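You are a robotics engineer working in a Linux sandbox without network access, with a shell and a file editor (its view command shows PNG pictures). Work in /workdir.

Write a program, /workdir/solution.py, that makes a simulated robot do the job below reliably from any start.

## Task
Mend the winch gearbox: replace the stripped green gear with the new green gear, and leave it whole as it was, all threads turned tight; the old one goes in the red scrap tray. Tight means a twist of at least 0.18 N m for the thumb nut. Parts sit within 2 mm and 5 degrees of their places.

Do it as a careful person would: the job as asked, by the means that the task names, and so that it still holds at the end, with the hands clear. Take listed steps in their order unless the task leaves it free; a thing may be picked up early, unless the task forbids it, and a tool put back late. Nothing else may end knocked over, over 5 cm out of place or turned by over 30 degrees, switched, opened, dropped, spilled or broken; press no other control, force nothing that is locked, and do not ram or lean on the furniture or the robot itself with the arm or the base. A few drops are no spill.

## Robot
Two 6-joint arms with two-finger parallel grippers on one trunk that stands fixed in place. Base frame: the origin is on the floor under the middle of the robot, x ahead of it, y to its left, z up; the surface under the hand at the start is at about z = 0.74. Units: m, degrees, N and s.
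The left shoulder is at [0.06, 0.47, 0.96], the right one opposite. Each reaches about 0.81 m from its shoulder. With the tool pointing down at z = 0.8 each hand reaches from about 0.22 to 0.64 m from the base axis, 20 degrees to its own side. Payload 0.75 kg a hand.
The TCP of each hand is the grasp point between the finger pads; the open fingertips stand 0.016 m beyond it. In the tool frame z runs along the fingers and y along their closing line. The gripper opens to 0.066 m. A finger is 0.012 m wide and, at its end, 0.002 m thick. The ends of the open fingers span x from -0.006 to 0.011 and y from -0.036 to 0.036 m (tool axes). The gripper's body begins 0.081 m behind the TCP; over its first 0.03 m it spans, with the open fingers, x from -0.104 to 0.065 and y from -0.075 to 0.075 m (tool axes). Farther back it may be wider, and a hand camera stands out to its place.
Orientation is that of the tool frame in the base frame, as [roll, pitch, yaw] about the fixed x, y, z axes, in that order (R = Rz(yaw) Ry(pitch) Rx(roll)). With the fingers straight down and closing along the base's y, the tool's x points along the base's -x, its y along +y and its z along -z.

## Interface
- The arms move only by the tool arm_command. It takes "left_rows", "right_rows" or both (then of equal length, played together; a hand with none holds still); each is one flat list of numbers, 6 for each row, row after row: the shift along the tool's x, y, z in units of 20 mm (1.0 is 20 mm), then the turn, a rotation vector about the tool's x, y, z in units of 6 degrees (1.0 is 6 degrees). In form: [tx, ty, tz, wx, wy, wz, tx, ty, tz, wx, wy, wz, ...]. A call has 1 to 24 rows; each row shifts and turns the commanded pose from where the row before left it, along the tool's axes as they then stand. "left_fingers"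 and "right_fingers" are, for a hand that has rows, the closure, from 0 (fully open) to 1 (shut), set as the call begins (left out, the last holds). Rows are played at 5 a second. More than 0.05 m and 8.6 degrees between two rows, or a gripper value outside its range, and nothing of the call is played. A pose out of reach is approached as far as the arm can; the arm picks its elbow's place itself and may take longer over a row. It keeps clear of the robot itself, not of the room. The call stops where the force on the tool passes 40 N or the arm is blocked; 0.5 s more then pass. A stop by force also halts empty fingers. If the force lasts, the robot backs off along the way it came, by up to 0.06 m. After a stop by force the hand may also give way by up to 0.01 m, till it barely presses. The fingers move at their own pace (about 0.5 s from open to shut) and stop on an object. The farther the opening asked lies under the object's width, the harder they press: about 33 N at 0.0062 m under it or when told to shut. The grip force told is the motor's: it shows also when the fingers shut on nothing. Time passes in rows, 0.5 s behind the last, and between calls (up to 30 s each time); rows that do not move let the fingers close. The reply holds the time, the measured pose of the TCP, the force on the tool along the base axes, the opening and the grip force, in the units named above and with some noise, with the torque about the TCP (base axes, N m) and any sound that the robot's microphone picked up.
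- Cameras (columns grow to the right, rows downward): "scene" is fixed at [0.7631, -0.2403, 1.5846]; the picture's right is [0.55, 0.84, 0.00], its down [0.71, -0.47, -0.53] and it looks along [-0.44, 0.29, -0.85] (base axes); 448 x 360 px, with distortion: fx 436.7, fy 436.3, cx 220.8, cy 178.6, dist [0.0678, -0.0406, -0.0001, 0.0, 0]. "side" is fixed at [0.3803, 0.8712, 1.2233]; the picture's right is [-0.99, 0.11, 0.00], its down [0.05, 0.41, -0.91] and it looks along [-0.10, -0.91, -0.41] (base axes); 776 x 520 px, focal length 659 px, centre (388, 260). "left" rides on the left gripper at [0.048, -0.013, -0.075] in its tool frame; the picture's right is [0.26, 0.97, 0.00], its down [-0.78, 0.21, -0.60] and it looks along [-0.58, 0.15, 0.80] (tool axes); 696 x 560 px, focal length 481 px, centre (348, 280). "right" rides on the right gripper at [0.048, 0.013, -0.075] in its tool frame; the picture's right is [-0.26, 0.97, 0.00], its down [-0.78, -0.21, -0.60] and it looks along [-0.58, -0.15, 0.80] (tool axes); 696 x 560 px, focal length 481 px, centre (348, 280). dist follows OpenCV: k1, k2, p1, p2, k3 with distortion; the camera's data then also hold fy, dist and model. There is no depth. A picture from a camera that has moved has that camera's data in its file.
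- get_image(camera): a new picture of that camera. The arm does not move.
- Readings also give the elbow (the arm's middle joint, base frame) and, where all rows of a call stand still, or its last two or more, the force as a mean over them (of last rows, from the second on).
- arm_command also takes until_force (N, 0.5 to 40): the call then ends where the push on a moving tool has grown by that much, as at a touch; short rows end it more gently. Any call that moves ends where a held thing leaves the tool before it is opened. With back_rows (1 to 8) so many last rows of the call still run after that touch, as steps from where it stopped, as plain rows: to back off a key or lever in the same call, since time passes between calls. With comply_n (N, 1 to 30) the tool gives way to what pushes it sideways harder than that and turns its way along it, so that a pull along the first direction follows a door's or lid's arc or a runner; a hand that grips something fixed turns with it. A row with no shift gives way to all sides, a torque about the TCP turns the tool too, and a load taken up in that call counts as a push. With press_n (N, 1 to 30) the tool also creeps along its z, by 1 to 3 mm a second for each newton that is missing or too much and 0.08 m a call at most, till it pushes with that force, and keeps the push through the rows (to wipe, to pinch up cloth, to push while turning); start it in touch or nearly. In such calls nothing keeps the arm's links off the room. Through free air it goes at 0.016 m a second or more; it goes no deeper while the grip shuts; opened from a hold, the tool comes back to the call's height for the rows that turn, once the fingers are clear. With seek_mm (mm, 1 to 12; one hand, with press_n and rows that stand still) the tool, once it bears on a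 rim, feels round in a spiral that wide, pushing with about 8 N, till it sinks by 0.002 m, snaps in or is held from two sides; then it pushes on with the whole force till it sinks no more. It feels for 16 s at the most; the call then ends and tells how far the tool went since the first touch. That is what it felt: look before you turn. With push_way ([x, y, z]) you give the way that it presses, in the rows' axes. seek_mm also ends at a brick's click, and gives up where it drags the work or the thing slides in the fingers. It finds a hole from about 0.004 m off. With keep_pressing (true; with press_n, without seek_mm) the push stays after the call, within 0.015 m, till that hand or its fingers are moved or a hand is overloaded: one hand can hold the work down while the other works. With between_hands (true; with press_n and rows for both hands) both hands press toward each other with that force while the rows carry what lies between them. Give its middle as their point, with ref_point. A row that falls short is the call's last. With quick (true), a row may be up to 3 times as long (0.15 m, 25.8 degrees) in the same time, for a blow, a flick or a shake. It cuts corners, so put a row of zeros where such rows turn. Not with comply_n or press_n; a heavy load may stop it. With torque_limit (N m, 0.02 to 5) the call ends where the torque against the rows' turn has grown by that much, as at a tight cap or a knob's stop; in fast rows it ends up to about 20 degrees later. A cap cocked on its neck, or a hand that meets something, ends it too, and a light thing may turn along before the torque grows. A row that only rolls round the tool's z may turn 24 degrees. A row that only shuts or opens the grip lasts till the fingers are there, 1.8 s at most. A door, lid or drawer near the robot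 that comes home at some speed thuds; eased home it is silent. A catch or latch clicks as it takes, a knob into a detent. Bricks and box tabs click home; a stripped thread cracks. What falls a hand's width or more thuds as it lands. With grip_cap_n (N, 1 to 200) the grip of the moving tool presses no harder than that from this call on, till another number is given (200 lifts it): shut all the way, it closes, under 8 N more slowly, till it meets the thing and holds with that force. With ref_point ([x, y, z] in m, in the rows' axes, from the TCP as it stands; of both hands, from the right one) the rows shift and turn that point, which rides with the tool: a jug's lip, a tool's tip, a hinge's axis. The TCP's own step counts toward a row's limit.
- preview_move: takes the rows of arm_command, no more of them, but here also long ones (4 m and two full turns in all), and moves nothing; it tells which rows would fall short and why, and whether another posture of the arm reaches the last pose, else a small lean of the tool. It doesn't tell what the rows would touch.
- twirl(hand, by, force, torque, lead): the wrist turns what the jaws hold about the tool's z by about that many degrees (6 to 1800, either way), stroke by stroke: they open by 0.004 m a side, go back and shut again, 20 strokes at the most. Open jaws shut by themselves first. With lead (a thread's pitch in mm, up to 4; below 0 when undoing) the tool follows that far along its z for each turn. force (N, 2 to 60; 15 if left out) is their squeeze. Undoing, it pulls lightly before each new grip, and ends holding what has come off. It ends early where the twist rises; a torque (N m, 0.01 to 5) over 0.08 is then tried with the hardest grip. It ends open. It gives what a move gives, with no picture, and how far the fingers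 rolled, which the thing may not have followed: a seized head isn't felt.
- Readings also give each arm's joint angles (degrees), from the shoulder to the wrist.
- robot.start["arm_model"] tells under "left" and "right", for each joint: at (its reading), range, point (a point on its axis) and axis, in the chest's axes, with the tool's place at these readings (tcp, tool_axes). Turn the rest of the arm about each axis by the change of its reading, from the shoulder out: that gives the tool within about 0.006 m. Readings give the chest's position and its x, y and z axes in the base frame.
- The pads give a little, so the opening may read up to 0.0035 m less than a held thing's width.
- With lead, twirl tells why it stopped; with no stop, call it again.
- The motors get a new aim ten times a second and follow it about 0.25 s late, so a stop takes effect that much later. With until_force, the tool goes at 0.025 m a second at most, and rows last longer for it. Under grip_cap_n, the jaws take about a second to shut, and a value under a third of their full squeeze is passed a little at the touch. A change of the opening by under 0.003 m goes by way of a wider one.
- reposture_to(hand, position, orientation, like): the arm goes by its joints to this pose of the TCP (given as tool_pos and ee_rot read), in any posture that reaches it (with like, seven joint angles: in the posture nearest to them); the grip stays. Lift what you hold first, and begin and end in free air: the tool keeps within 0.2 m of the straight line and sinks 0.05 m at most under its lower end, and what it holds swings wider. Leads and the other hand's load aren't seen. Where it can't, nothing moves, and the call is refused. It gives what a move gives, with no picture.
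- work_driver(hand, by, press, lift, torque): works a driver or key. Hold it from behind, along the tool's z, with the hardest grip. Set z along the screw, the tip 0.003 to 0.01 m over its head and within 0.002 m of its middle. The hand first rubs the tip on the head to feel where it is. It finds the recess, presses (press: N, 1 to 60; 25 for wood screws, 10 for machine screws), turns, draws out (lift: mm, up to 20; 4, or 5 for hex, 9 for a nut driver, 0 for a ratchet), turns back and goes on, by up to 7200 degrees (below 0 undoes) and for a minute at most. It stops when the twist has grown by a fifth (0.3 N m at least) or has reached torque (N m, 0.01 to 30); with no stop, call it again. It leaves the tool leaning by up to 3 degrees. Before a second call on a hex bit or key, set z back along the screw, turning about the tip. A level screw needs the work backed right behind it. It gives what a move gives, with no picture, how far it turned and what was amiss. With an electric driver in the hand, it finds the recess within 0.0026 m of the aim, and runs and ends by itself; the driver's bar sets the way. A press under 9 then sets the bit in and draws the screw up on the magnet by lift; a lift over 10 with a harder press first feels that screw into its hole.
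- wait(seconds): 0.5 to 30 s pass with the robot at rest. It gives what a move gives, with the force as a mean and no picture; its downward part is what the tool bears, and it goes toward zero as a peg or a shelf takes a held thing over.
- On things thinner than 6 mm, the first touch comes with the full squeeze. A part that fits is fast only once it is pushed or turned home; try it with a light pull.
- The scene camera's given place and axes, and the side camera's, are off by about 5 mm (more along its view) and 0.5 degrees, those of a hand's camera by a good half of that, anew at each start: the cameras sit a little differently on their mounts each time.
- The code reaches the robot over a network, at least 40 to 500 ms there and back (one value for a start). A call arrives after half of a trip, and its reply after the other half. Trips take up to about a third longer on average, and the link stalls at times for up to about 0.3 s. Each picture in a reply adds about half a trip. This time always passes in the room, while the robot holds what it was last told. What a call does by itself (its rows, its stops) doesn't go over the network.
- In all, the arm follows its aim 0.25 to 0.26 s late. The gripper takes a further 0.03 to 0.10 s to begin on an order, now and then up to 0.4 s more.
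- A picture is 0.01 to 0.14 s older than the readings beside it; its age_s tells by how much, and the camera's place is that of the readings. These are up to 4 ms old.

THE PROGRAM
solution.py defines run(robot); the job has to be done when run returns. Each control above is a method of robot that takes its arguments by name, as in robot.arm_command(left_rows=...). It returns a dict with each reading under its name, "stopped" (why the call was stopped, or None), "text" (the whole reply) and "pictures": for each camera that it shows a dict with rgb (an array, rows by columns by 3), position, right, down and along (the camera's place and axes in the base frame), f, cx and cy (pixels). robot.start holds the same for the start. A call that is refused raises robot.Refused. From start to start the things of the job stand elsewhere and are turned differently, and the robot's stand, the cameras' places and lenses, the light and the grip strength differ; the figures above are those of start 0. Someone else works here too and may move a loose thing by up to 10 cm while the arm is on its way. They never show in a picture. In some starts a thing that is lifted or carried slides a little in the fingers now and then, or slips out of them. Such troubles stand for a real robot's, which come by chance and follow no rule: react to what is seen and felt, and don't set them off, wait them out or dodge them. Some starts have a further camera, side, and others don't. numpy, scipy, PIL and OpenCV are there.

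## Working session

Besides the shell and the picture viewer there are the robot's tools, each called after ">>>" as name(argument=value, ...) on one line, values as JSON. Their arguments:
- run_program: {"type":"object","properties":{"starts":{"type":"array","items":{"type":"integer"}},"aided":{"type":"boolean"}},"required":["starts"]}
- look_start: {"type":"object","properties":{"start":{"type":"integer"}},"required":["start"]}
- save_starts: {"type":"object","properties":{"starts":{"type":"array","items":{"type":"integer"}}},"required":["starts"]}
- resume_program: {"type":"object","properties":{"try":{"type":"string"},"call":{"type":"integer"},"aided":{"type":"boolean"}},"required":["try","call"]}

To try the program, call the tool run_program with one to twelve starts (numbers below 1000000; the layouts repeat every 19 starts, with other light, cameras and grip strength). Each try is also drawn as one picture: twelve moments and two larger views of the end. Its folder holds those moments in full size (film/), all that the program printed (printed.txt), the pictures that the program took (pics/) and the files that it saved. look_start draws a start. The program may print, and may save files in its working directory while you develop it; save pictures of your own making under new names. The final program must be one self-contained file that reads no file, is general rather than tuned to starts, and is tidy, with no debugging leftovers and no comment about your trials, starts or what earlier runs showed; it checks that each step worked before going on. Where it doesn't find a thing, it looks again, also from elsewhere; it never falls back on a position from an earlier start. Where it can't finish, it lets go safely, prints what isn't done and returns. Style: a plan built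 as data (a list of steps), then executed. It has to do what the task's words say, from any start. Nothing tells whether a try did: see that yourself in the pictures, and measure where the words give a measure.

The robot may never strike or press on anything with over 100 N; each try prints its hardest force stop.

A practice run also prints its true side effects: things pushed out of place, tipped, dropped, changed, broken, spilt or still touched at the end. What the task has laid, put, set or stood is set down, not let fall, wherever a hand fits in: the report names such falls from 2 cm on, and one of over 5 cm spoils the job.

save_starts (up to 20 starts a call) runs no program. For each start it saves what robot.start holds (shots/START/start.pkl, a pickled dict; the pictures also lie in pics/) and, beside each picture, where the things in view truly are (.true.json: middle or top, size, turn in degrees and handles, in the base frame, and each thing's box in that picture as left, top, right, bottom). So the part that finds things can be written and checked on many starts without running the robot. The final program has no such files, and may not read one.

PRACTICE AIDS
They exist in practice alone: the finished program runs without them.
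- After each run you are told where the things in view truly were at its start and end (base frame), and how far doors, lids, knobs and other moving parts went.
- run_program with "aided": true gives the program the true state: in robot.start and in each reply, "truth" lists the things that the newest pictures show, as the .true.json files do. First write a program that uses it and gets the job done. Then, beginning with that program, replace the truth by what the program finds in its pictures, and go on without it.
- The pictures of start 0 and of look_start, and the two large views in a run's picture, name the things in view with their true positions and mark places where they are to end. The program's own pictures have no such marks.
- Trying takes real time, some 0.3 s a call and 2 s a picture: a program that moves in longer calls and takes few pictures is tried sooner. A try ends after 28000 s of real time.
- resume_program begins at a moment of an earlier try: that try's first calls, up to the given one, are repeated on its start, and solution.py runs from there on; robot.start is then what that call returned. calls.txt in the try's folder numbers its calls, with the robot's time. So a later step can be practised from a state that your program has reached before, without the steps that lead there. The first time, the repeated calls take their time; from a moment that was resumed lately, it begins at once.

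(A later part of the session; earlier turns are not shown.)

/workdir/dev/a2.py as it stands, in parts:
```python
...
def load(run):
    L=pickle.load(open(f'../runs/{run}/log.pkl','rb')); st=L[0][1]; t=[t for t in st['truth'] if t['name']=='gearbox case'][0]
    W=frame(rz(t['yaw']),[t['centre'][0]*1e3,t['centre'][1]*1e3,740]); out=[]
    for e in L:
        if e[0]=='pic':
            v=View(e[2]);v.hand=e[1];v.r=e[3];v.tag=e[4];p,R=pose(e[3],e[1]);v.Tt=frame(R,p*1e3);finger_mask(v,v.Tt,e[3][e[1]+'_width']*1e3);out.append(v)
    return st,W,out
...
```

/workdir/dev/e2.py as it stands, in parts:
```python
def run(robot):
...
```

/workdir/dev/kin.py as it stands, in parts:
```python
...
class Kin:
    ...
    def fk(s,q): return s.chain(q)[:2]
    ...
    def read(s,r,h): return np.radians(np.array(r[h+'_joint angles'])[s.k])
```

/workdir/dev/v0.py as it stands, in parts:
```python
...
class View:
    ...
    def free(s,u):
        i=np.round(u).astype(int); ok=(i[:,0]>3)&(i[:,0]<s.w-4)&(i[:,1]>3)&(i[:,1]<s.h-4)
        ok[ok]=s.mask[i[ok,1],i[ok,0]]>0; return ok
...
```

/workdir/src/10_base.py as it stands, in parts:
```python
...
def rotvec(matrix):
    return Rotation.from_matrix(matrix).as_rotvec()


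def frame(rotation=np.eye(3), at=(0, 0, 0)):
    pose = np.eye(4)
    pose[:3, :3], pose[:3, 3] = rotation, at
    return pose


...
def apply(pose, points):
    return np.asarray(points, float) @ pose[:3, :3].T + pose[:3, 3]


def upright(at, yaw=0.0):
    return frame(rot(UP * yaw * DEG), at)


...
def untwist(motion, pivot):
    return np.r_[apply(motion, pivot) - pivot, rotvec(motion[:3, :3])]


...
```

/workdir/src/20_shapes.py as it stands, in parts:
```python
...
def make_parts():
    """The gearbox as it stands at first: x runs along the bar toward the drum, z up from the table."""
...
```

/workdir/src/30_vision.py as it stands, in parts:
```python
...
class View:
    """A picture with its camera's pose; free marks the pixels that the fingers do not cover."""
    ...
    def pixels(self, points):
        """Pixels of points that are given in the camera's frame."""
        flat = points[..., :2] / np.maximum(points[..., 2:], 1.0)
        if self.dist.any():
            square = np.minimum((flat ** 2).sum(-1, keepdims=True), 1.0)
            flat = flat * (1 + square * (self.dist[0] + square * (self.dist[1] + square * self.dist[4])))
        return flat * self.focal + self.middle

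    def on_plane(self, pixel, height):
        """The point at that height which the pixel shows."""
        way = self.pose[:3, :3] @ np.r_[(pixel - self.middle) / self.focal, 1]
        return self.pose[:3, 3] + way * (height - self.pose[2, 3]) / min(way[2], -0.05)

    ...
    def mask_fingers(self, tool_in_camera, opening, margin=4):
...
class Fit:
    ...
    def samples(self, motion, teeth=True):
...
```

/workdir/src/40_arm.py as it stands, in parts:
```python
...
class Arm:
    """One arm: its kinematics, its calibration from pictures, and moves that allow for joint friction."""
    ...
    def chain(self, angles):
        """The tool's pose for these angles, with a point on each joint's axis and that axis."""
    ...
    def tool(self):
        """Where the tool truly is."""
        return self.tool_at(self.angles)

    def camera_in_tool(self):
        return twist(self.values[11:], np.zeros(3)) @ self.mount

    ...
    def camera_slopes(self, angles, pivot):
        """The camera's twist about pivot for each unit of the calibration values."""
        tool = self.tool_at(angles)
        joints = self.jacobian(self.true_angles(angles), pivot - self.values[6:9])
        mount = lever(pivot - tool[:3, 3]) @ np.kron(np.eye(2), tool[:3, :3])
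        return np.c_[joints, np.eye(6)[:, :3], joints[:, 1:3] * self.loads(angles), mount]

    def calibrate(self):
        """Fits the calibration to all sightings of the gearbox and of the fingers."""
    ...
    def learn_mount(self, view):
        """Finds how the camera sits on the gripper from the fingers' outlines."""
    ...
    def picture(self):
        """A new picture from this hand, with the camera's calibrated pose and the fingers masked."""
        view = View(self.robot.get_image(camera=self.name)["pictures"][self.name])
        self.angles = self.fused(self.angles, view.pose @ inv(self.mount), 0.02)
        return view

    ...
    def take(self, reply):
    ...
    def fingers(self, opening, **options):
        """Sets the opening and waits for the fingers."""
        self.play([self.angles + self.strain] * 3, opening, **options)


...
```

```bash
cd /workdir; cat src/40_arm.py; cat dev/t1.py
```

```text
# ---------------------------------------------------------------- arms

class Arm:
    """One arm: its kinematics, its calibration from pictures, and moves that allow for joint friction."""
    JOINTS = [0, 1, 3, 4, 5, 6]
    PLAY = np.array([0.15, 0.82, 0.36, 0.09, 0.14, 0.13]) * DEG   # half the dead band that friction makes
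    SOFT = np.array([0.36, 0.36, 0.41, 1.5, 1.0, 4.5]) * DEG      # give for each N m
    REACH = 596.0                                                 # from the shoulder to the wrist, elbow still bent
    # Calibration: joint offsets, base shift, sag of shoulder and elbow, twist of the camera's mount.
    PRIOR = np.r_[np.array([2.5, 1.0, 1.0, 3.0, 2.0, 3.0]) * DEG, 15, 15, 5, 0.6 * DEG, 0.6 * DEG,
                  3, 3, 3, np.full(3, 0.3 * DEG)]
    SCATTER = spread(0.3, 0.14)                                   # what the calibration leaves unexplained

    def __init__(self, robot, name):
        self.robot, self.name = robot, name
        start = robot.start
        model = start["arm_model"][name]
        chest = np.round(1000 * np.asarray(start["chest position"]))
        self.home = np.array(model["at"])[self.JOINTS] * DEG
        self.limits = np.array(model["range"])[self.JOINTS] * DEG
        self.points = 1000 * np.array(model["point"])[self.JOINTS] + chest
        self.axes = unit(np.array(model["axis"])[self.JOINTS])
        self.home_tool = frame(Rotation.from_matrix(np.array(model["tool_axes"]).T).as_matrix(),
                               1000 * np.array(model["tcp"]) + chest)
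        self.shoulder = self.points[1]
        self.side = np.sign(self.shoulder[1])
        self.mount = inv(self.home_tool) @ View(start["pictures"][name]).pose
        self.values, self.covariance = np.zeros(17), np.diag(self.PRIOR ** 2)
        self.sightings, self.mount_fits = [], []
        self.nudge = np.zeros(3)
        self.strain = np.zeros(6)
        self.holding = None
        self.take(start)

    # ---- kinematics

    def chain(self, angles):
        """The tool's pose for these angles, with a point on each joint's axis and that axis."""
        motion, points, axes = np.eye(4), [], []
        for point, axis, turn in zip(self.points, self.axes, angles - self.home):
            points.append(apply(motion, point))
            axes.append(motion[:3, :3] @ axis)
            motion = motion @ twist(np.r_[0, 0, 0, axis * turn], point)
        return motion @ self.home_tool, np.array(points), np.array(axes)

    def jacobian(self, angles, at=None):
        pose, points, axes = self.chain(angles)
        return np.vstack([np.cross(axes, (pose[:3, 3] if at is None else at) - points).T, axes.T])

    def loads(self, angles):
        """How far the forearm's and the whole arm's weight hang out, as shares of a stretched arm's."""
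        upper, fore = np.sin(angles[1] + 0.2), np.sin(angles[1] + angles[2])
        return np.array([0.6 * upper + 0.4 * fore, fore]) - (0.8, 1.0)

    def true_angles(self, angles):
        return angles + self.values[:6] + np.r_[0, self.values[9:11] * self.loads(angles), 0, 0, 0]

    def tool_at(self, angles):
        return shifted(self.chain(self.true_angles(angles))[0], self.values[6:9] + self.nudge)

    def tool(self):
        """Where the tool truly is."""
        return self.tool_at(self.angles)

    def camera_in_tool(self):
        return twist(self.values[11:], np.zeros(3)) @ self.mount

    def solve(self, pose, seed=None):
        """The joint readings at which the tool truly has that pose, or None."""
        angles = (self.angles if seed is None else seed).copy()
        for _ in range(60):
            now = self.tool_at(angles)
            error = untwist(pose @ inv(now), now[:3, 3])
            if np.abs(error * (1, 1, 1, 200, 200, 200)).max() < 0.01:
                inside = (angles > self.limits[:, 0] + 2 * DEG).all() and (angles < self.limits[:, 1] - 2 * DEG).all()
                return angles if inside else None
            step = np.linalg.lstsq(self.jacobian(self.true_angles(angles)), error, rcond=None)[0]
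            angles += step * min(1, 0.25 / np.abs(step).max())
            angles[2] = max(angles[2], 16 * DEG)
        return None

    def stretch(self, pose):
        """The distance from the shoulder to the wrist with the tool at that pose."""
        return np.linalg.norm(pose[:3, 3] - 200 * pose[:3, 2] - self.shoulder - self.values[6:9])

    def outward(self, point):
        return azimuth(point - self.shoulder)

    def distance(self, point):
        return np.linalg.norm((point - self.shoulder)[:2])

    # ---- calibration

    def camera_slopes(self, angles, pivot):
        """The camera's twist about pivot for each unit of the calibration values."""
        tool = self.tool_at(angles)
        joints = self.jacobian(self.true_angles(angles), pivot - self.values[6:9])
        mount = lever(pivot - tool[:3, 3]) @ np.kron(np.eye(2), tool[:3, :3])
        return np.c_[joints, np.eye(6)[:, :3], joints[:, 1:3] * self.loads(angles), mount]

    def calibrate(self):
        """Fits the calibration to all sightings of the gearbox and of the fingers."""
        self.nudge = np.zeros(3)
        for _ in range(3):
            information = np.diag(self.PRIOR ** -2.0)
            pull = -information @ self.values
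            for six, weight in self.mount_fits:
                information[11:, 11:] += weight / len(self.mount_fits)
                pull[11:] += weight @ (six - self.values[11:]) / len(self.mount_fits)
            for angles, camera, pivot, weight in self.sightings:
                error = untwist(camera @ inv(self.tool_at(angles) @ self.camera_in_tool()), pivot)
                slopes = self.camera_slopes(angles, pivot)
                if len(self.sightings) > 3:
                    weight = weight / np.sqrt(1 + error @ weight @ error / 12)
                information += slopes.T @ weight @ slopes
                pull += slopes.T @ weight @ error
            self.covariance = np.linalg.inv(information)
            self.values = self.values + self.covariance @ pull

    def learn_mount(self, view):
        """Finds how the camera sits on the gripper from the fingers' outlines."""
        six, information, share = fit_fingers(view, inv(self.mount), self.opening)
        if share > 0.45:
            self.mount_fits.append((-six, np.linalg.inv(np.linalg.inv(information + np.diag([0.01] * 3 + [100] * 3))
                                                        + spread(0.15, 0.05))))
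            self.calibrate()
        return share > 0.45

    def picture(self):
        """A new picture from this hand, with the camera's calibrated pose and the fingers masked."""
        view = View(self.robot.get_image(camera=self.name)["pictures"][self.name])
        self.angles = self.fused(self.angles, view.pose @ inv(self.mount), 0.02)
        return view

    def place_view(self, view):
        view.pose = self.tool() @ self.camera_in_tool()
        view.mask_fingers(inv(self.camera_in_tool()), self.opening)
        return view

    # ---- readings

    def fused(self, angles, pose, blur):
        """Joint angles that agree best with rounded ones and with a read pose."""
        now = self.chain(angles)[0]
        weights = 1 / np.r_[np.full(3, 0.1), np.full(3, blur * DEG)]
        rows = np.vstack([self.jacobian(angles) * weights[:, None], np.eye(6) / (0.035 * DEG)])
        error = np.r_[untwist(pose @ inv(now), now[:3, 3]) * weights, np.zeros(6)]
        return angles + np.linalg.lstsq(rows, error, rcond=None)[0]

    def take(self, reply):
        read = {key[len(self.name) + 1:]: value for key, value in reply.items() if key.startswith(self.name + "_")}
        pose = frame(Rotation.from_euler("xyz", read["ee_rot"], degrees=True).as_matrix(),
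                     1000 * np.array(read["tool_pos"]))
        self.angles = self.fused(np.array(read["joint angles"])[self.JOINTS] * DEG, pose, 0.04)
        self.opening, self.squeeze = 1000 * read["width"], read["finger_force"]
        self.force, self.torque = np.array(read["force"]), np.array(read["ft_torque"])
        self.stopped, self.text = reply.get("stopped"), reply.get("text", "")

    def felt_strain(self):
        """How far each joint's command lies ahead of the joint, judged by the motors' torque."""
        _, points, axes = self.chain(self.angles)
        return -self.SOFT * (np.cross(axes, points[4] - points) @ self.force / 1000 + axes @ self.torque)

    def call(self, control, **arguments):
        """Uses one of the robot's own controls, after which the command is only known from the motors' torque."""
        self.take(getattr(self.robot, control)(**arguments))
        self.strain = self.felt_strain()

    # ---- moves

    def play(self, commands, opening=None, **options):
        """Sends joint commands (the first is the present one) as rows."""
        poses = [self.chain(command)[0] for command in commands]
        rows = []
        for a, b in zip(poses, poses[1:]):
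            whole = untwist(inv(a) @ b, np.zeros(3))
            roll_only = np.abs(whole[:3]).max() < 0.3 and np.abs(whole[3:5]).max() < 0.1 * DEG
            if roll_only:
                whole[:5] *= np.abs(whole[5]) < 8.4 * DEG
            pieces = int(max(np.linalg.norm(whole[:3]) / 48, np.linalg.norm(whole[3:]) / DEG / (23 if roll_only else 8.4))) + 1
            for piece in range(pieces):
                back = rot(-whole[3:] * piece / pieces)
                rows.append(np.r_[back @ whole[:3] / 20, whole[3:] / DEG / 6] / pieces)
        if opening is not None:
            options[self.name + "_fingers"] = float(np.clip(1 - opening / 66, 0, 1))
        before = self.angles
        for first in range(0, len(rows), 24):
            flat = [float(value) for row in rows[first:first + 24] for value in row]
            self.take(self.robot.arm_command(**{self.name + "_rows": flat}, **options))
            if self.stopped:
                self.strain = self.felt_strain()
                return False
        self.strain = self.strain + commands[-1] - commands[0] - (self.angles - before)
        return True

    def follow(self, path, rest=0, **options):
        """Takes the joints through these angles, leading each command by its joint's friction."""
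        commands, strain, last = [self.angles + self.strain], self.strain.copy(), self.angles
        for angles in path:
            step = angles - last
            moving = np.abs(step) > 0.012 * DEG
            wanted = np.where(moving, np.sign(step) * np.maximum(self.PLAY, np.sign(step) * strain), strain)
            if last is self.angles and np.abs(wanted - strain).max() > 0.3 * DEG:
                commands.append(last + wanted)
            commands.append(angles + wanted)
            strain, last = wanted, angles
        done = self.play(commands + commands[-1:] * rest, **options)
        self.strain = np.clip(self.strain, -self.PLAY, self.PLAY) if done else self.strain
        return done

    def path_to(self, poses, pace, swing=7.0):
        """Joint angles along straight lines through these poses, at up to pace mm and swing degrees a row."""
        path, angles, start = [], self.angles, self.tool()
        for pose in poses:
            end = self.solve(pose, self.seed_for(pose))
            if end is None:
                raise Trouble(f"the {self.name} hand cannot reach {np.round(pose[:3, 3])}")
            whole = untwist(pose @ inv(start), start[:3, 3])
            rows = max(np.linalg.norm(whole[:3]) / pace, max(np.linalg.norm(whole[3:]), abs(end[5] - angles[5])) / DEG / swing)
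            shares = np.arange(1, int(rows * 1.25) + 2) / (int(rows * 1.25) + 1)
            first = angles
            for share in 0.5 * shares + 0.25 * (1 - np.cos(np.pi * shares)):
                blend = first + share * (end - first)
                way = frame(self.tool_at(blend)[:3, :3], start[:3, 3] + share * whole[:3])
                solved = self.solve(way, blend)
                path.append(blend if solved is None else solved)
            angles, start = end, pose
        return path

    def seed_for(self, pose):
        outward = self.outward(pose[:3, 3] - 200 * pose[:3, 2])
        roll = wrap(azimuth(np.cross(pose[:3, 1], UP)) - outward)
        return np.array([-self.side * outward, 25, 80, 0, 70, self.side * roll]) * DEG

    def go(self, *poses, pace=None, rest=0, **options):
        """Moves through free air."""
        pace = pace or (22 if self.holding else 36)
        if not self.follow(self.path_to(poses, pace), rest, **options):
            raise Trouble(f"the {self.name} hand was stopped: {self.stopped}")

    def miss(self, pose, point=None):
        """How far the tool's point (the fingertips if none is given) is from where that pose would have it."""
        point = TIPS if point is None else point
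        return apply(pose, point) - apply(self.tool(), point)

    def settle(self, pose, within=0.3, point=None, tries=6):
        """Creeps to a pose in free air."""
        for _ in range(tries):
            if np.linalg.norm(self.miss(pose, point)) < within:
                break
            self.go(pose, pace=6)

    def fingers(self, opening, **options):
        """Sets the opening and waits for the fingers."""
        self.play([self.angles + self.strain] * 3, opening, **options)


TIPS = np.array([2.0, 0.0, 16.0])

import glob,pickle,time
exec(''.join(open(f).read() for f in sorted(glob.glob('/workdir/src/[1-4]*.py'))))
np.set_printoptions(precision=2,suppress=True,linewidth=200)
class R: pass
for s in range(19):
    R.start=pickle.load(open(f'../shots/{s}/start.pkl','rb'))
    for h in('left','right'):
        a=Arm(R,h);six,H,sh=fit_fingers(View(R.start['pictures'][h]),inv(a.mount),a.opening)
        if s<4 or sh<0.7: print(s,h,six[:3],six[3:]/DEG,round(sh,2),a.mount[:3,3],rotvec(a.mount[:3,:3])/DEG, a.solve(a.tool(),a.seed_for(a.tool()))/DEG,a.seed_for(a.tool())/DEG)
```

View /workdir/start0/pics/000_scene.png

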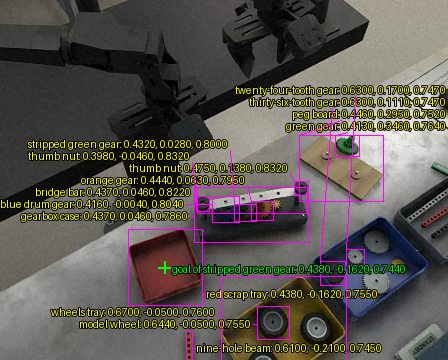

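```bash
cd /workdir; cat dev/exp_head.py dev/e2.py; cat dev/m.py dev/crop.py; ls runs/004_start3 runs/004_start3/pics | head -30; cat start0/pics/000_left.json
```

```text
import pickle,time
class X:
    def __init__(s,robot):
        s.robot=robot; s.r=robot.start; s.cmd={h:pose(s.r,h) for h in('left','right')}; s.log=[]
        s.T={t['name']:t for t in s.r.get('truth',[])}
        s.K={h:Kin(robot.start,h) for h in s.cmd} if 'arm_model' in robot.start else None
        s.log.append(('start',{k:v for k,v in robot.start.items()}))
    def go(s,h,p,R,step=0.03,ang=8.0,still=0,tag='',**k):
        rows=rows_to(*s.cmd[h],np.array(p),R,step,ang)+[[0]*6]*still
        while rows:
            s.r=s.robot.arm_command(**{h+'_rows':[float(x) for w in rows[:24] for x in w]},**k); rows=rows[24:]
        s.cmd[h]=(np.array(p),R)
        s.log.append(('go',h,np.array(p),R,dict(s.r),tag))
        return s.r
    def pic(s,h,tag=''):
        r=s.robot.get_image(camera=h); s.log.append(('pic',h,r['pictures'][h],dict(s.r),tag)); return r['pictures'][h]
    def save(s): pickle.dump(s.log,open('log.pkl','wb'))
def run(robot):
    x=X(robot); c=np.array(x.T['gearbox case']['centre']); rng=np.random.default_rng(int(c[0]*1e4))
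    park={'left':[0.28,0.36,1.02],'right':[0.28,-0.36,1.02]}
    for h,o in(('right','left'),('left','right')):
        x.go(o,park[o],down(0))
        sh=np.array([0.06,0.47 if h=='left' else -0.47])
        n=0
        while n<16:
            yaw=rng.uniform(-60,60)+(30 if h=='right' else -30); d=rng.uniform(0.0,0.07); z=rng.uniform(0.89,1.0)
            a=np.radians(x.T['gearbox case']['yaw']); u=np.array([np.cos(a),np.sin(a),0])*rng.uniform(-.07,.07)
            p=c+u-d*np.array([np.cos(np.radians(yaw)),np.sin(np.radians(yaw)),0]); p[2]=z
            R=down(yaw,rng.uniform(0,20),np.degrees(np.arctan2(*(p[:2]-sh)[::-1]))+rng.uniform(-90,90))
            if np.linalg.norm(p-0.2*R[:,2]-[*sh,0.96])>0.595: continue
            x.go(h,p,R,still=1,**{h+'_fingers':float(rng.choice([0,0,0,0.5,0.8,1]))}); x.pic(h); n+=1
        # small steps
        R=down(0); p=np.array([c[0]-0.04,c[1]+(0.06 if h=='left' else -0.06),0.92])
        x.go(h,p,R,**{h+'_fingers':0.0})
        for ax in range(3):
            for sg,m in((1,5),(-1,8),(1,3)):
                for i in range(m):
                    p=p+np.eye(3)[ax]*sg*0.003; x.go(h,p,R,tag='step')
                    if i==m-1: x.pic(h,'step')
    x.save()
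import cv2,numpy as np,sys,glob,os
# m.py ncols scale files...
nc=int(sys.argv[1]); sc=float(sys.argv[2]); ims=[]
for f in sys.argv[3:]:
    im=cv2.imread(f)
    im=cv2.resize(im,None,fx=sc,fy=sc,interpolation=cv2.INTER_AREA if sc<1 else cv2.INTER_CUBIC)
    if ims and im.shape!=ims[0].shape: im=cv2.resize(im,ims[0].shape[1::-1])
    cv2.putText(im,os.path.basename(f)[:-4],(5,18),0,0.55,(0,255,255),1); ims.append(im)
while len(ims)%nc: ims.append(ims[0]*0)
cv2.imwrite('/workdir/dev/m.png',np.vstack([np.hstack(ims[i:i+nc]) for i in range(0,len(ims),nc)]))
import cv2,numpy as np,sys
# crop.py ncols  file x0 y0 w h scale ...
a=sys.argv[2:]; nc=int(sys.argv[1]); ims=[]
for i in range(0,len(a),6):
    im=cv2.imread(a[i]); x,y,w,h=map(int,a[i+1:i+5]); s=float(a[i+5])
    im=im[y:y+h,x:x+w]; im=(255*(im/255.)**0.75).astype(np.uint8)
    ims.append(cv2.resize(im,None,fx=s,fy=s,interpolation=cv2.INTER_CUBIC))
H=max(i.shape[0] for i in ims);W=max(i.shape[1] for i in ims)
ims=[cv2.copyMakeBorder(i,0,H-i.shape[0],0,W-i.shape[1],0) for i in ims]
while len(ims)%nc: ims.append(ims[0]*0)
cv2.imwrite('/workdir/dev/m.png',np.vstack([np.hstack(ims[i:i+nc]) for i in range(0,len(ims),nc)]))
runs/004_start3:
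calls.txt
film
film.png
log.pkl
pics
printed.txt
solution.py

runs/004_start3/pics:
000_left.json
000_left.png
000_right.json
000_right.png
000_scene.json
000_scene.png
000_side.json
000_side.png
003_right.json
003_right.png
006_right.json
006_right.png
008_right.json
008_right.png
010_right.json
010_right.png
012_right.json
012_right.png
015_right.json
015_right.png
{"position": [0.2769, 0.1262, 1.1222], "right": [-0.2518, 0.9677, 0.0142], "down": [0.7819, 0.1948, 0.5922], "along": [0.5703, 0.1602, -0.8057], "f": 481.4, "cx": 348.0, "cy": 280.0, "age_s": 0.044}
```

```bash
cd /workdir/dev; cat > t2.py <<'E'
import glob,pickle,time
exec(''.join(open(f).read() for f in sorted(glob.glob('/workdir/src/[1-4]*.py'))))
np.set_printoptions(precision=2,suppress=True,linewidth=200)
class R: pass
for s in (3,13,17):
    log=pickle.load(open(f'../runs/004_start{s}/log.pkl','rb'))
    R.start=log[0][1]
    for h in('left','right'):
        a=Arm(R,h); ms=[];fk=[]
        for e in log:
            if e[0]=='pic' and e[1]==h:
                r=e[3]
                pose=frame(Rotation.from_euler("xyz", r[h+"_ee_rot"], degrees=True).as_matrix(),1000*np.array(r[h+"_tool_pos"]))
                m=inv(pose)@View(e[2]).pose
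                ms.append(np.r_[m[:3,3],rotvec(m[:3,:3])/DEG])
                q=np.array(r[h+'_joint angles'])[a.JOINTS]*DEG
                d=untwist(inv(a.chain(q)[0])@pose,np.zeros(3)); fk.append(np.r_[d[:3],d[3:]/DEG])
        ms=np.array(ms);fk=np.array(fk)
        print(s,h,'mean',ms.mean(0),'sd',ms.std(0),'start',a.mount[:3,3],rotvec(a.mount[:3,:3])/DEG)
        print('   fk',fk.mean(0),fk.std(0))
print([ (k,v) for k,v in log[5][4].items() if k not in('truth','pictures')] if log[5][0]=='go' else log[5][0])
E
OMP_NUM_THREADS=1 python3 t2.py
```

```text
3 left mean [ 47.81 -12.32 -74.67 -31.17 -23.96  72.42] sd [0.3  0.23 0.19 0.04 0.04 0.04] start [ 47.68 -12.33 -74.52] [-31.17 -23.95  72.42]
   fk [ 0.02 -0.04  0.01  0.    0.01 -0.02] [0.23 0.27 0.37 0.05 0.06 0.04]
3 right mean [ 49.07  11.67 -75.09 -25.7  -33.34 100.76] sd [0.52 0.64 0.24 0.04 0.03 0.04] start [ 48.69  11.15 -75.16] [-25.71 -33.33 100.77]
   fk [-0.07  0.02 -0.22 -0.02 -0.02  0.02] [0.23 0.28 0.29 0.04 0.05 0.06]
13 left mean [ 48.47 -12.4  -74.7  -31.1  -23.97  72.45] sd [0.2  0.22 0.17 0.04 0.04 0.05] start [ 48.3  -12.24 -74.76] [-31.1  -23.94  72.45]
   fk [ 0.01 -0.01  0.14  0.01 -0.    0.01] [0.21 0.26 0.3  0.05 0.06 0.05]
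13 right mean [ 47.64  11.91 -74.84 -25.64 -33.34 100.83] sd [0.63 0.27 0.21 0.05 0.04 0.02] start [ 47.32  12.02 -74.9 ] [-25.61 -33.35 100.81]
   fk [-0.07  0.08 -0.09 -0.01 -0.01 -0.02] [0.3  0.18 0.25 0.05 0.05 0.04]
17 left mean [ 48.12 -13.31 -74.68 -31.14 -24.14  72.41] sd [0.35 0.24 0.33 0.11 0.06 0.05] start [ 48.25 -13.59 -74.53] [-31.08 -24.17  72.41]
   fk [ 0.1  -0.03  0.17  0.    0.01  0.01] [0.29 0.26 0.36 0.04 0.05 0.06]
17 right mean [ 48.77  14.   -74.92 -25.64 -33.53 100.74] sd [0.62 0.22 0.25 0.08 0.06 0.03] start [ 49.04  13.91 -74.86] [-25.65 -33.56 100.78]
   fk [ 0.01  0.12 -0.05  0.    0.01  0.01] [0.26 0.17 0.23 0.04 0.05 0.05]
pic
```

```bash
cd /workdir/dev; cat > t2.py <<'E'
import glob,pickle,time
exec(''.join(open(f).read() for f in sorted(glob.glob('/workdir/src/[1-4]*.py'))))
np.set_printoptions(precision=2,suppress=True,linewidth=200)
class R: pass
for s in (3,13,17):
    log=pickle.load(open(f'../runs/004_start{s}/log.pkl','rb'))
    R.start=log[0][1]
    for h in('left','right'):
        A=[];b=[]
        for e in log:
            if e[0]=='pic' and e[1]==h:
                r=e[3]
                pose=frame(Rotation.from_euler("xyz", r[h+"_ee_rot"], degrees=True).as_matrix(),1000*np.array(r[h+"_tool_pos"]))
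                A.append(np.c_[pose[:3,:3],np.eye(3)]); b.append(View(e[2]).pose[:3,3]-pose[:3,3])
        A=np.vstack(A);b=np.concatenate(b)
        x=np.linalg.lstsq(A,b,rcond=None)[0]; print(s,h,x,(A@x-b).reshape(-1,3).std(0))
print([ (k,v) for k,v in log[1][4].items() if k not in('truth','pictures')])
E
OMP_NUM_THREADS=1 python3 t2.py
```

```text
3 left [ 48.17 -12.73 -74.42   0.5    0.38   0.25] [0.16 0.19 0.15]
3 right [ 48.19  12.78 -74.55  -0.51  -1.58   0.45] [0.19 0.15 0.18]
13 left [ 48.38 -12.62 -74.6   -0.02   0.27   0.09] [0.18 0.2  0.17]
13 right [ 48.16  12.85 -74.76   1.02  -0.77   0.06] [0.16 0.15 0.11]
17 left [ 48.25 -12.73 -74.93  -0.    -0.69  -0.23] [0.2  0.2  0.31]
17 right [ 48.29  12.7  -74.85  -0.79   1.32   0.12] [0.13 0.14 0.17]
[('stopped', None), ('text', "clock: 2.5\nleft_tool_pos: [0.2807, 0.3587, 1.0193]\nleft_ee_rot: [-179.9, -0.3, -179.9]\nleft_force: [6.0, -3.2, 3.5]\nleft_ft_torque: [0.23, 0.21, -0.02]\nleft_width: 0.066\nleft_finger_force: 0.1\nleft_joint angles: [26.5, -20.4, 0.0, 118.6, 0.3, 82.0, 26.5]\nleft_elbow: [0.016, 0.492, 1.2622]\nright_tool_pos: [0.362, -0.2078, 1.0237]\nright_ee_rot: [-179.6, -0.5, -179.8]\nright_force: [-1.5, -1.0, -0.9]\nright_ft_torque: [0.06, -0.11, 0.0]\nright_width: 0.066\nright_finger_force: 0.0\nright_joint angles: [40.9, 8.5, 0.0, 86.2, 0.0, 86.0, 40.7]\nright_elbow: [0.138, -0.402, 1.2479]\nleft joints allow a turn about the tool's z of: [200.0, -140.0]\nchest position: [0.0001, -0.0, 0.96]\nchest axes: [[1.0, 0.0, 0.0], [0.0, 1.0, 0.0], [0.0, 0.0, 1.0]]"), ('clock', 2.5), ('left_tool_pos', [0.2807, 0.3587, 1.0193]), ('left_ee_rot', [-179.9, -0.3, -179.9]), ('left_force', [6.0, -3.2, 3.5]), ('left_ft_torque', [0.23, 0.21, -0.02]), ('left_width', 0.066), ('left_finger_force', 0.1), ('left_joint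 angles', [26.5, -20.4, 0.0, 118.6, 0.3, 82.0, 26.5]), ('left_elbow', [0.016, 0.492, 1.2622]), ('right_tool_pos', [0.362, -0.2078, 1.0237]), ('right_ee_rot', [-179.6, -0.5, -179.8]), ('right_force', [-1.5, -1.0, -0.9]), ('right_ft_torque', [0.06, -0.11, 0.0]), ('right_width', 0.066), ('right_finger_force', 0.0), ('right_joint angles', [40.9, 8.5, 0.0, 86.2, 0.0, 86.0, 40.7]), ('right_elbow', [0.138, -0.402, 1.2479]), ("left joints allow a turn about the tool's z of", [200.0, -140.0]), ('chest position', [0.0001, -0.0, 0.96]), ('chest axes', [[1.0, 0.0, 0.0], [0.0, 1.0, 0.0], [0.0, 0.0, 1.0]])]
```

```bash
cd /workdir; python3 - <<'E'
import re
p='src/40_arm.py'; s=open(p).read()
old=s[s.index("    def picture(self):"):s.index("    # ---- readings")]
new='''    def picture(self):
        """A new picture from this hand."""
        return self.place_view(View(self.robot.get_image(camera=self.name)["pictures"][self.name]))

    def place_view(self, view):
        """Gives the view the camera's calibrated pose and masks the fingers."""
        view.pose = self.tool() @ self.camera_in_tool()
        view.free[:] = 1
        view.mask_fingers(inv(self.camera_in_tool()), self.opening)
        return view

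'''
s=s.replace(old,new); open(p,'w').write(s)
E
cd dev; cat > lib.py <<'E'
import glob,pickle,time,sys,json,os
def load(pat='[1-4]'):
    return ''.join(open(f).read() for f in sorted(glob.glob(f'/workdir/src/{pat}*.py')))
E
cat > draw.py <<'E'
def draw_fit(view, fit, name=None, scale=1.0, motion=None):
    im=cv2.resize((255*(view.rgb[...,::-1]/255.)**0.75).astype(np.uint8),None,fx=scale,fy=scale,interpolation=cv2.INTER_CUBIC)
    s=fit.samples(fit.motion if motion is None else motion)
    for p in view.pixels(s[:,:3]):
        cv2.circle(im,tuple(np.round(((p+0.5)*scale-0.5)*8).astype(int)),6,(255,0,255),-1,cv2.LINE_AA,3)
    cv2.putText(im,f'{fit.score:.2f} {fit.count}',(5,im.shape[0]-8),0,0.6,(0,255,255),1)
    if name: cv2.imwrite(name,im)
    return im
E
cat > t3.py <<'E'
from lib import *
exec(load()); exec(open('draw.py').read())
np.set_printoptions(precision=2,suppress=True,linewidth=200)
class R: pass
def sight(arm,view,parts,box,teeth=True,add=True):
    back=inv(view.pose)
    group=[(p,back@box@frame(at=p.seat)) for p in parts.values() if p.mounted]
    x=np.clip(apply(inv(box),view.on_plane(np.array([348,200]),810))[0],-70,70)
    pivot=apply(box,(x,0,75))
    sl=arm.camera_slopes(arm.angles,pivot); B=np.kron(np.eye(2),view.pose[:3,:3])
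    doubt=B.T@(sl@arm.covariance@sl.T+4*arm.SCATTER)@B
    fit=Fit(view,group,[],apply(back,pivot),doubt).run(teeth=teeth)
    camera=view.pose@inv(fit.motion)
    info=B@fit.information@B.T/6
    w=np.linalg.inv(np.linalg.inv(info+1e-6*np.eye(6))+arm.SCATTER)
    if add and fit.score>0.35 and fit.count>100:
        arm.sightings.append((arm.angles,camera,pivot,w)); arm.calibrate()
    return fit,camera,pivot,info
for s in map(int,sys.argv[1:]):
    log=pickle.load(open(f'../runs/004_start{s}/log.pkl','rb'))
    R.start=log[0][1]; T={t['name']:t for t in R.start['truth']}
    c=T['gearbox case']; box=upright((1000*c['centre'][0],1000*c['centre'][1],TABLE),c['yaw'])
    for h in('left','right'):
        a=Arm(R,h); a.learn_mount(View(R.start['pictures'][h])); parts=make_parts(); res=[]
        for e in log:
            if e[0]=='pic' and e[1]==h:
                a.take(e[3]); v=a.place_view(View(e[2])); t=time.time()
                fit,cam,piv,info=sight(a,v,parts,box)
                d=untwist(cam@inv(v.pose),piv); sd=np.sqrt(np.diag(np.linalg.inv(info+1e-6*np.eye(6))))
                print(s,h,len(res),'score %.2f n %d t %.1f'%(fit.score,fit.count,time.time()-t),d[:3],d[3:]/DEG,'sd',sd[:3],sd[3:]/DEG)
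                draw_fit(v,fit,f'/tmp/f_{s}_{h}_{len(res):02d}.png'); res.append(cam)
        print(a.values[:6]/DEG,a.values[6:9],a.values[9:11]/DEG,a.values[11:14],a.values[14:]/DEG)
E
OMP_NUM_THREADS=1 python3 t3.py 3
```

```text
3 left 0 score 0.53 n 1121 t 1.9 [-2.17 -6.8   4.  ] [-2.48  0.15  0.32] sd [0.11 0.18 0.25] [0.21 0.17 0.09]
3 left 1 score 0.52 n 933 t 0.2 [-0.42 -0.64 -0.07] [-0.29 -0.05 -0.02] sd [0.28 0.16 0.64] [0.3  0.23 0.17]
3 left 2 score 0.54 n 950 t 0.3 [0.15 0.15 0.08] [0.25 0.04 0.14] sd [0.15 0.16 0.28] [0.24 0.23 0.14]
3 left 3 score 0.50 n 1194 t 0.2 [-0.13  0.75  0.08] [ 0.   -0.09 -0.02] sd [0.24 0.2  0.44] [0.31 0.32 0.18]
3 left 4 score 0.50 n 872 t 0.2 [-0.7   0.01 -0.12] [-0.09 -0.   -0.06] sd [0.22 0.16 0.65] [0.29 0.24 0.14]
3 left 5 score 0.45 n 673 t 0.2 [-0.25 -0.44  0.07] [-0.11 -0.23 -0.16] sd [0.33 0.29 0.94] [0.3  0.32 0.2 ]
3 left 6 score 0.50 n 407 t 0.2 [-0.06 -0.32  0.47] [-0.08 -0.12  0.07] sd [0.2  0.18 0.7 ] [0.25 0.25 0.15]
3 left 7 score 0.50 n 800 t 0.2 [ 0.13 -0.14 -0.01] [ 0.06 -0.06  0.04] sd [0.3  0.4  0.59] [0.28 0.24 0.15]
3 left 8 score 0.53 n 785 t 0.2 [-0.29 -0.41  0.04] [ 0.04 -0.1  -0.07] sd [0.28 0.27 0.58] [0.3  0.22 0.16]
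3 left 9 score 0.45 n 443 t 0.2 [-0.02  0.03  0.5 ] [-0.09 -0.06 -0.  ] sd [0.24 0.19 0.6 ] [0.24 0.24 0.21]
3 left 10 score 0.52 n 485 t 0.2 [ 0.13 -0.15  0.27] [ 0.04 -0.06  0.04] sd [0.25 0.41 0.73] [0.41 0.28 0.21]
3 left 11 score 0.49 n 1155 t 0.2 [ 0.01 -0.24 -0.03] [-0.09 -0.03  0.02] sd [0.13 0.18 0.36] [0.25 0.19 0.1 ]
3 left 12 score 0.52 n 1020 t 0.2 [ 0.23 -0.22  0.  ] [ 0.   -0.07 -0.  ] sd [0.2  0.15 0.24] [0.21 0.25 0.16]
3 left 13 score 0.58 n 429 t 0.2 [ 0.15  0.16 -0.27] [ 0.25 -0.04  0.1 ] sd [0.18 0.18 0.36] [0.32 0.27 0.22]
3 left 14 score 0.53 n 537 t 0.2 [-0.37  0.19 -0.47] [0.02 0.24 0.06] sd [0.18 0.53 0.8 ] [0.35 0.28 0.22]
3 left 15 score 0.55 n 658 t 0.2 [ 0.15 -0.27 -0.08] [ 0.1  -0.1   0.03] sd [0.32 0.32 0.63] [0.3  0.21 0.17]
3 left 16 score 0.53 n 849 t 0.2 [ 0.17 -0.1   0.15] [-0.03 -0.07 -0.01] sd [0.18 0.17 0.49] [0.27 0.2  0.13]
3 left 17 score 0.53 n 728 t 0.2 [-0.01  0.01  0.09] [-0.03 -0.05  0.01] sd [0.25 0.18 0.55] [0.29 0.3  0.17]
3 left 18 score 0.52 n 819 t 0.2 [ 0.32 -0.15  0.1 ] [-0.15  0.19  0.05] sd [0.23 0.19 0.55] [0.3  0.24 0.16]
3 left 19 score 0.51 n 736 t 0.2 [-0.03  0.19 -0.08] [-0.08 -0.03 -0.02] sd [0.23 0.17 0.55] [0.28 0.22 0.16]
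3 left 20 score 0.52 n 869 t 0.2 [-0.07 -0.24 -0.29] [-0.05  0.18  0.04] sd [0.2  0.19 0.47] [0.28 0.21 0.15]
3 left 21 score 0.54 n 796 t 0.3 [-0.08  0.01  0.3 ] [ 0.09 -0.11  0.05] sd [0.21 0.17 0.46] [0.27 0.21 0.15]
3 left 22 score 0.53 n 807 t 0.2 [0.2  0.22 0.01] [-0.06  0.02  0.02] sd [0.22 0.17 0.52] [0.28 0.21 0.15]
3 left 23 score 0.53 n 828 t 0.2 [-0.03 -0.05  0.28] [ 0.05 -0.23  0.01] sd [0.2  0.16 0.44] [0.25 0.21 0.15]
3 left 24 score 0.53 n 802 t 0.2 [-0.08  0.01  0.49] [ 0.08 -0.23  0.01] sd [0.22 0.17 0.5 ] [0.28 0.24 0.16]
[-0.79 -0.34 -0.41  2.13 -0.76 -1.1 ] [-6.46  1.07 -4.14] [0.16 0.36] [1.38 0.61 5.84] [ 0.07 -0.25 -0.17]
3 right 0 score 0.57 n 693 t 1.5 [-8.3  7.   4.1] [ 3.34  2.65 -2.43] sd [0.21 0.28 0.61] [0.38 0.28 0.18]
3 right 1 score 0.58 n 1022 t 0.4 [ 0.56  0.62 -0.08] [ 0.29 -0.15 -0.1 ] sd [0.25 0.15 0.33] [0.21 0.28 0.18]
3 right 2 score 0.58 n 1056 t 0.2 [-0.66  0.27  0.01] [0.03 0.19 0.09] sd [0.24 0.16 0.59] [0.22 0.22 0.11]
3 right 3 score 0.60 n 1151 t 0.2 [-0.02 -0.38 -0.35] [-0.12  0.03  0.  ] sd [0.12 0.15 0.25] [0.21 0.16 0.11]
3 right 4 score 0.65 n 345 t 0.2 [-0.36  0.47  0.31] [-0.01 -0.03  0.06] sd [0.34 0.2  1.04] [0.35 0.23 0.15]
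3 right 5 score 0.56 n 952 t 0.2 [-0.32  0.9   0.11] [0.2  0.15 0.1 ] sd [0.2  0.32 0.55] [0.19 0.27 0.12]
3 right 6 score 0.58 n 1047 t 0.2 [ 0.33 -0.43  0.04] [-0.01 -0.12  0.01] sd [0.24 0.18 0.4 ] [0.24 0.27 0.15]
3 right 7 score 0.62 n 414 t 0.2 [-0.07  0.54  0.79] [ 0.15 -0.09 -0.02] sd [0.31 0.19 0.98] [0.41 0.3  0.24]
3 right 8 score 0.63 n 396 t 0.2 [-0.12 -0.59 -0.26] [0.04 0.03 0.01] sd [0.17 0.55 1.07] [0.36 0.25 0.23]
3 right 9 score 0.63 n 754 t 0.2 [0.06 0.02 0.14] [-0.13 -0.06 -0.08] sd [0.19 0.13 0.4 ] [0.33 0.21 0.18]
3 right 10 score 0.61 n 657 t 0.2 [-0.22  0.19  0.23] [-0.04 -0.12 -0.02] sd [0.18 0.15 0.53] [0.27 0.21 0.12]
3 right 11 score 0.61 n 878 t 0.2 [ 0.04  0.1  -0.43] [-0.01 -0.09 -0.01] sd [0.14 0.22 0.49] [0.3  0.2  0.13]
3 right 12 score 0.61 n 682 t 0.2 [-0.18 -0.27 -0.08] [-0.02 -0.14 -0.11] sd [0.36 0.2  0.71] [0.34 0.44 0.25]
3 right 13 score 0.60 n 929 t 0.2 [-0.13 -0.01  0.16] [ 0.02  0.01 -0.12] sd [0.12 0.15 0.33] [0.24 0.18 0.11]
3 right 14 score 0.56 n 659 t 0.2 [-0.19  0.24  0.48] [ 0.03 -0.01  0.04] sd [0.22 0.32 0.88] [0.38 0.28 0.19]
3 right 15 score 0.56 n 754 t 0.3 [0.25 0.19 0.33] [-0.06 -0.15 -0.1 ] sd [0.27 0.21 0.54] [0.25 0.27 0.18]
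3 right 16 score 0.60 n 941 t 0.2 [-0.02 -0.09 -0.14] [-0.03 -0.07 -0.06] sd [0.22 0.13 0.44] [0.26 0.26 0.15]
3 right 17 score 0.59 n 879 t 0.2 [-0.34  0.16 -0.05] [ 0.07 -0.24 -0.03] sd [0.27 0.14 0.43] [0.24 0.34 0.17]
3 right 18 score 0.60 n 936 t 0.2 [0.16 0.09 0.23] [-0.04 -0.21 -0.03] sd [0.26 0.14 0.44] [0.26 0.3  0.17]
3 right 19 score 0.60 n 988 t 0.2 [-0.04  0.08 -0.05] [-0.01 -0.09 -0.04] sd [0.23 0.15 0.4 ] [0.26 0.27 0.15]
3 right 20 score 0.60 n 895 t 0.2 [-0.09 -0.22  0.3 ] [ 0.02 -0.18 -0.06] sd [0.27 0.13 0.45] [0.23 0.33 0.16]
3 right 21 score 0.60 n 954 t 0.2 [ 0.09 -0.15  0.04] [-0.01 -0.14 -0.09] sd [0.27 0.14 0.47] [0.25 0.3  0.16]
3 right 22 score 0.61 n 965 t 0.2 [-0.23 -0.09 -0.03] [-0.1  -0.09 -0.05] sd [0.27 0.14 0.5 ] [0.26 0.3  0.16]
3 right 23 score 0.61 n 957 t 0.2 [ 0.06 -0.07  0.02] [-0.05 -0.16 -0.01] sd [0.25 0.13 0.43] [0.25 0.28 0.16]
3 right 24 score 0.61 n 946 t 0.3 [ 0.07 -0.    0.15] [-0.01 -0.14 -0.01] sd [0.25 0.13 0.43] [0.24 0.29 0.15]
[-1.11 -0.49 -0.31  4.06 -0.33  1.25] [-2.19 -3.7  -4.98] [ 0.61 -0.11] [-1.67 -0.4   2.21] [-0.11 -0.34 -0.04]
```

```bash
cd /workdir/dev; python3 m.py 2 1 /tmp/f_3_left_00.png /tmp/f_3_left_06.png /tmp/f_3_right_03.png /tmp/f_3_right_13.png; (OMP_NUM_THREADS=1 python3 t3.py 13 | awk 'NR%26<6' ) & (OMP_NUM_THREADS=1 python3 t3.py 17 | awk 'NR%26<6' > /tmp/o17); wait; cat /tmp/o17
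```

```text
13 left 0 score 0.48 n 1036 t 1.3 [-3.21 -3.07  2.26] [-2.27  1.87  1.7 ] sd [0.28 0.25 0.5 ] [0.31 0.36 0.18]
13 left 1 score 0.51 n 891 t 0.2 [-0.92 -0.03 -0.33] [ 0.25 -0.02 -0.15] sd [0.16 0.21 0.37] [0.26 0.27 0.17]
13 left 2 score 0.54 n 692 t 0.2 [1.81 0.03 0.4 ] [ 0.42 -0.36  0.2 ] sd [0.37 0.14 0.68] [0.3  0.27 0.19]
13 left 3 score 0.54 n 729 t 0.2 [-0.27  0.23  0.21] [-0.1   0.2  -0.04] sd [0.16 0.21 0.51] [0.3  0.27 0.18]
13 left 4 score 0.49 n 1154 t 0.2 [ 0.11  0.22 -0.16] [-0.3   0.02 -0.06] sd [0.25 0.2  0.47] [0.28 0.32 0.16]
[-0.67 -0.45  0.07  2.36 -0.22  0.82] [ 0.6   2.11 -2.08] [-0.15 -0.45] [ 0.14 -1.99  1.09] [ 0.29 -0.25 -0.03]
13 right 0 score 0.59 n 461 t 1.1 [-1.4   4.19  0.39] [ 0.18 -1.43  3.29] sd [0.2  0.27 0.63] [0.35 0.32 0.27]
13 right 1 score 0.61 n 735 t 0.2 [ 1.21  0.44 -0.75] [ 0.24 -0.08 -0.28] sd [0.21 0.38 0.7 ] [0.28 0.26 0.12]
13 right 2 score 0.68 n 568 t 0.2 [-0.15 -0.35  0.1 ] [-0.01  0.05  0.01] sd [0.16 0.15 0.41] [0.22 0.21 0.11]
13 right 3 score 0.54 n 916 t 0.3 [0.67 0.41 1.03] [-0.2  -0.22 -0.13] sd [0.25 0.18 0.38] [0.29 0.3  0.14]
13 right 4 score 0.66 n 628 t 0.2 [-0.28 -0.18 -0.39] [0.03 0.05 0.07] sd [0.28 0.22 0.62] [0.27 0.26 0.14]
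[ 0.4   0.05  0.06 -1.09 -1.11 -2.38] [-2.37  1.    0.65] [0.02 0.22] [1.67 0.9  0.55] [-0.14  0.04 -0.1 ]
17 left 0 score 0.62 n 846 t 1.6 [-3.14 -3.37 -0.11] [-1.15  0.77  1.34] sd [0.13 0.14 0.33] [0.2 0.2 0.1]
17 left 1 score 0.59 n 885 t 0.2 [ 1.37 -0.17 -0.16] [-0.11 -0.39 -0.03] sd [0.15 0.19 0.38] [0.25 0.31 0.18]
17 left 2 score 0.66 n 367 t 0.1 [-0.85  2.3   0.15] [0.73 0.23 0.18] sd [0.31 0.23 0.5 ] [0.25 0.24 0.2 ]
17 left 3 score 0.62 n 882 t 0.2 [ 0.33 -0.53 -0.78] [-0.01  0.02 -0.23] sd [0.25 0.2  0.59] [0.35 0.27 0.2 ]
17 left 4 score 0.59 n 1169 t 0.2 [-0.69 -0.47  0.05] [-0.24  0.07 -0.02] sd [0.15 0.15 0.31] [0.21 0.19 0.11]
[-0.72 -0.41  0.18  1.39 -0.44  0.49] [-3.85 -1.11 -3.49] [0.28 0.17] [-1.37  1.74  3.04] [ 0.02 -0.08 -0.24]
17 right 0 score 0.60 n 517 t 1.1 [ 0.64  4.45 -0.21] [-0.41 -2.41  3.88] sd [0.17 0.28 0.6 ] [0.31 0.26 0.21]
17 right 1 score 0.65 n 771 t 0.2 [ 1.02  0.25 -1.26] [ 0.23 -0.06 -0.26] sd [0.2  0.39 0.64] [0.26 0.22 0.11]
17 right 2 score 0.66 n 634 t 0.2 [ 0.04 -0.46 -0.  ] [ 0.02 -0.08 -0.03] sd [0.16 0.16 0.41] [0.23 0.2  0.11]
17 right 3 score 0.55 n 1026 t 0.3 [0.04 0.11 0.51] [-0.08 -0.31  0.01] sd [0.25 0.17 0.36] [0.24 0.25 0.13]
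17 right 4 score 0.60 n 724 t 0.2 [-0.    0.31  0.17] [ 0.15 -0.01  0.12] sd [0.21 0.16 0.59] [0.3  0.27 0.13]
[ 1.04 -0.03  0.26 -2.28 -1.49 -1.82] [-1.09  0.61  0.24] [0.06 0.31] [ 2.97 -0.77  1.55] [-0.11 -0.11 -0.08]
```

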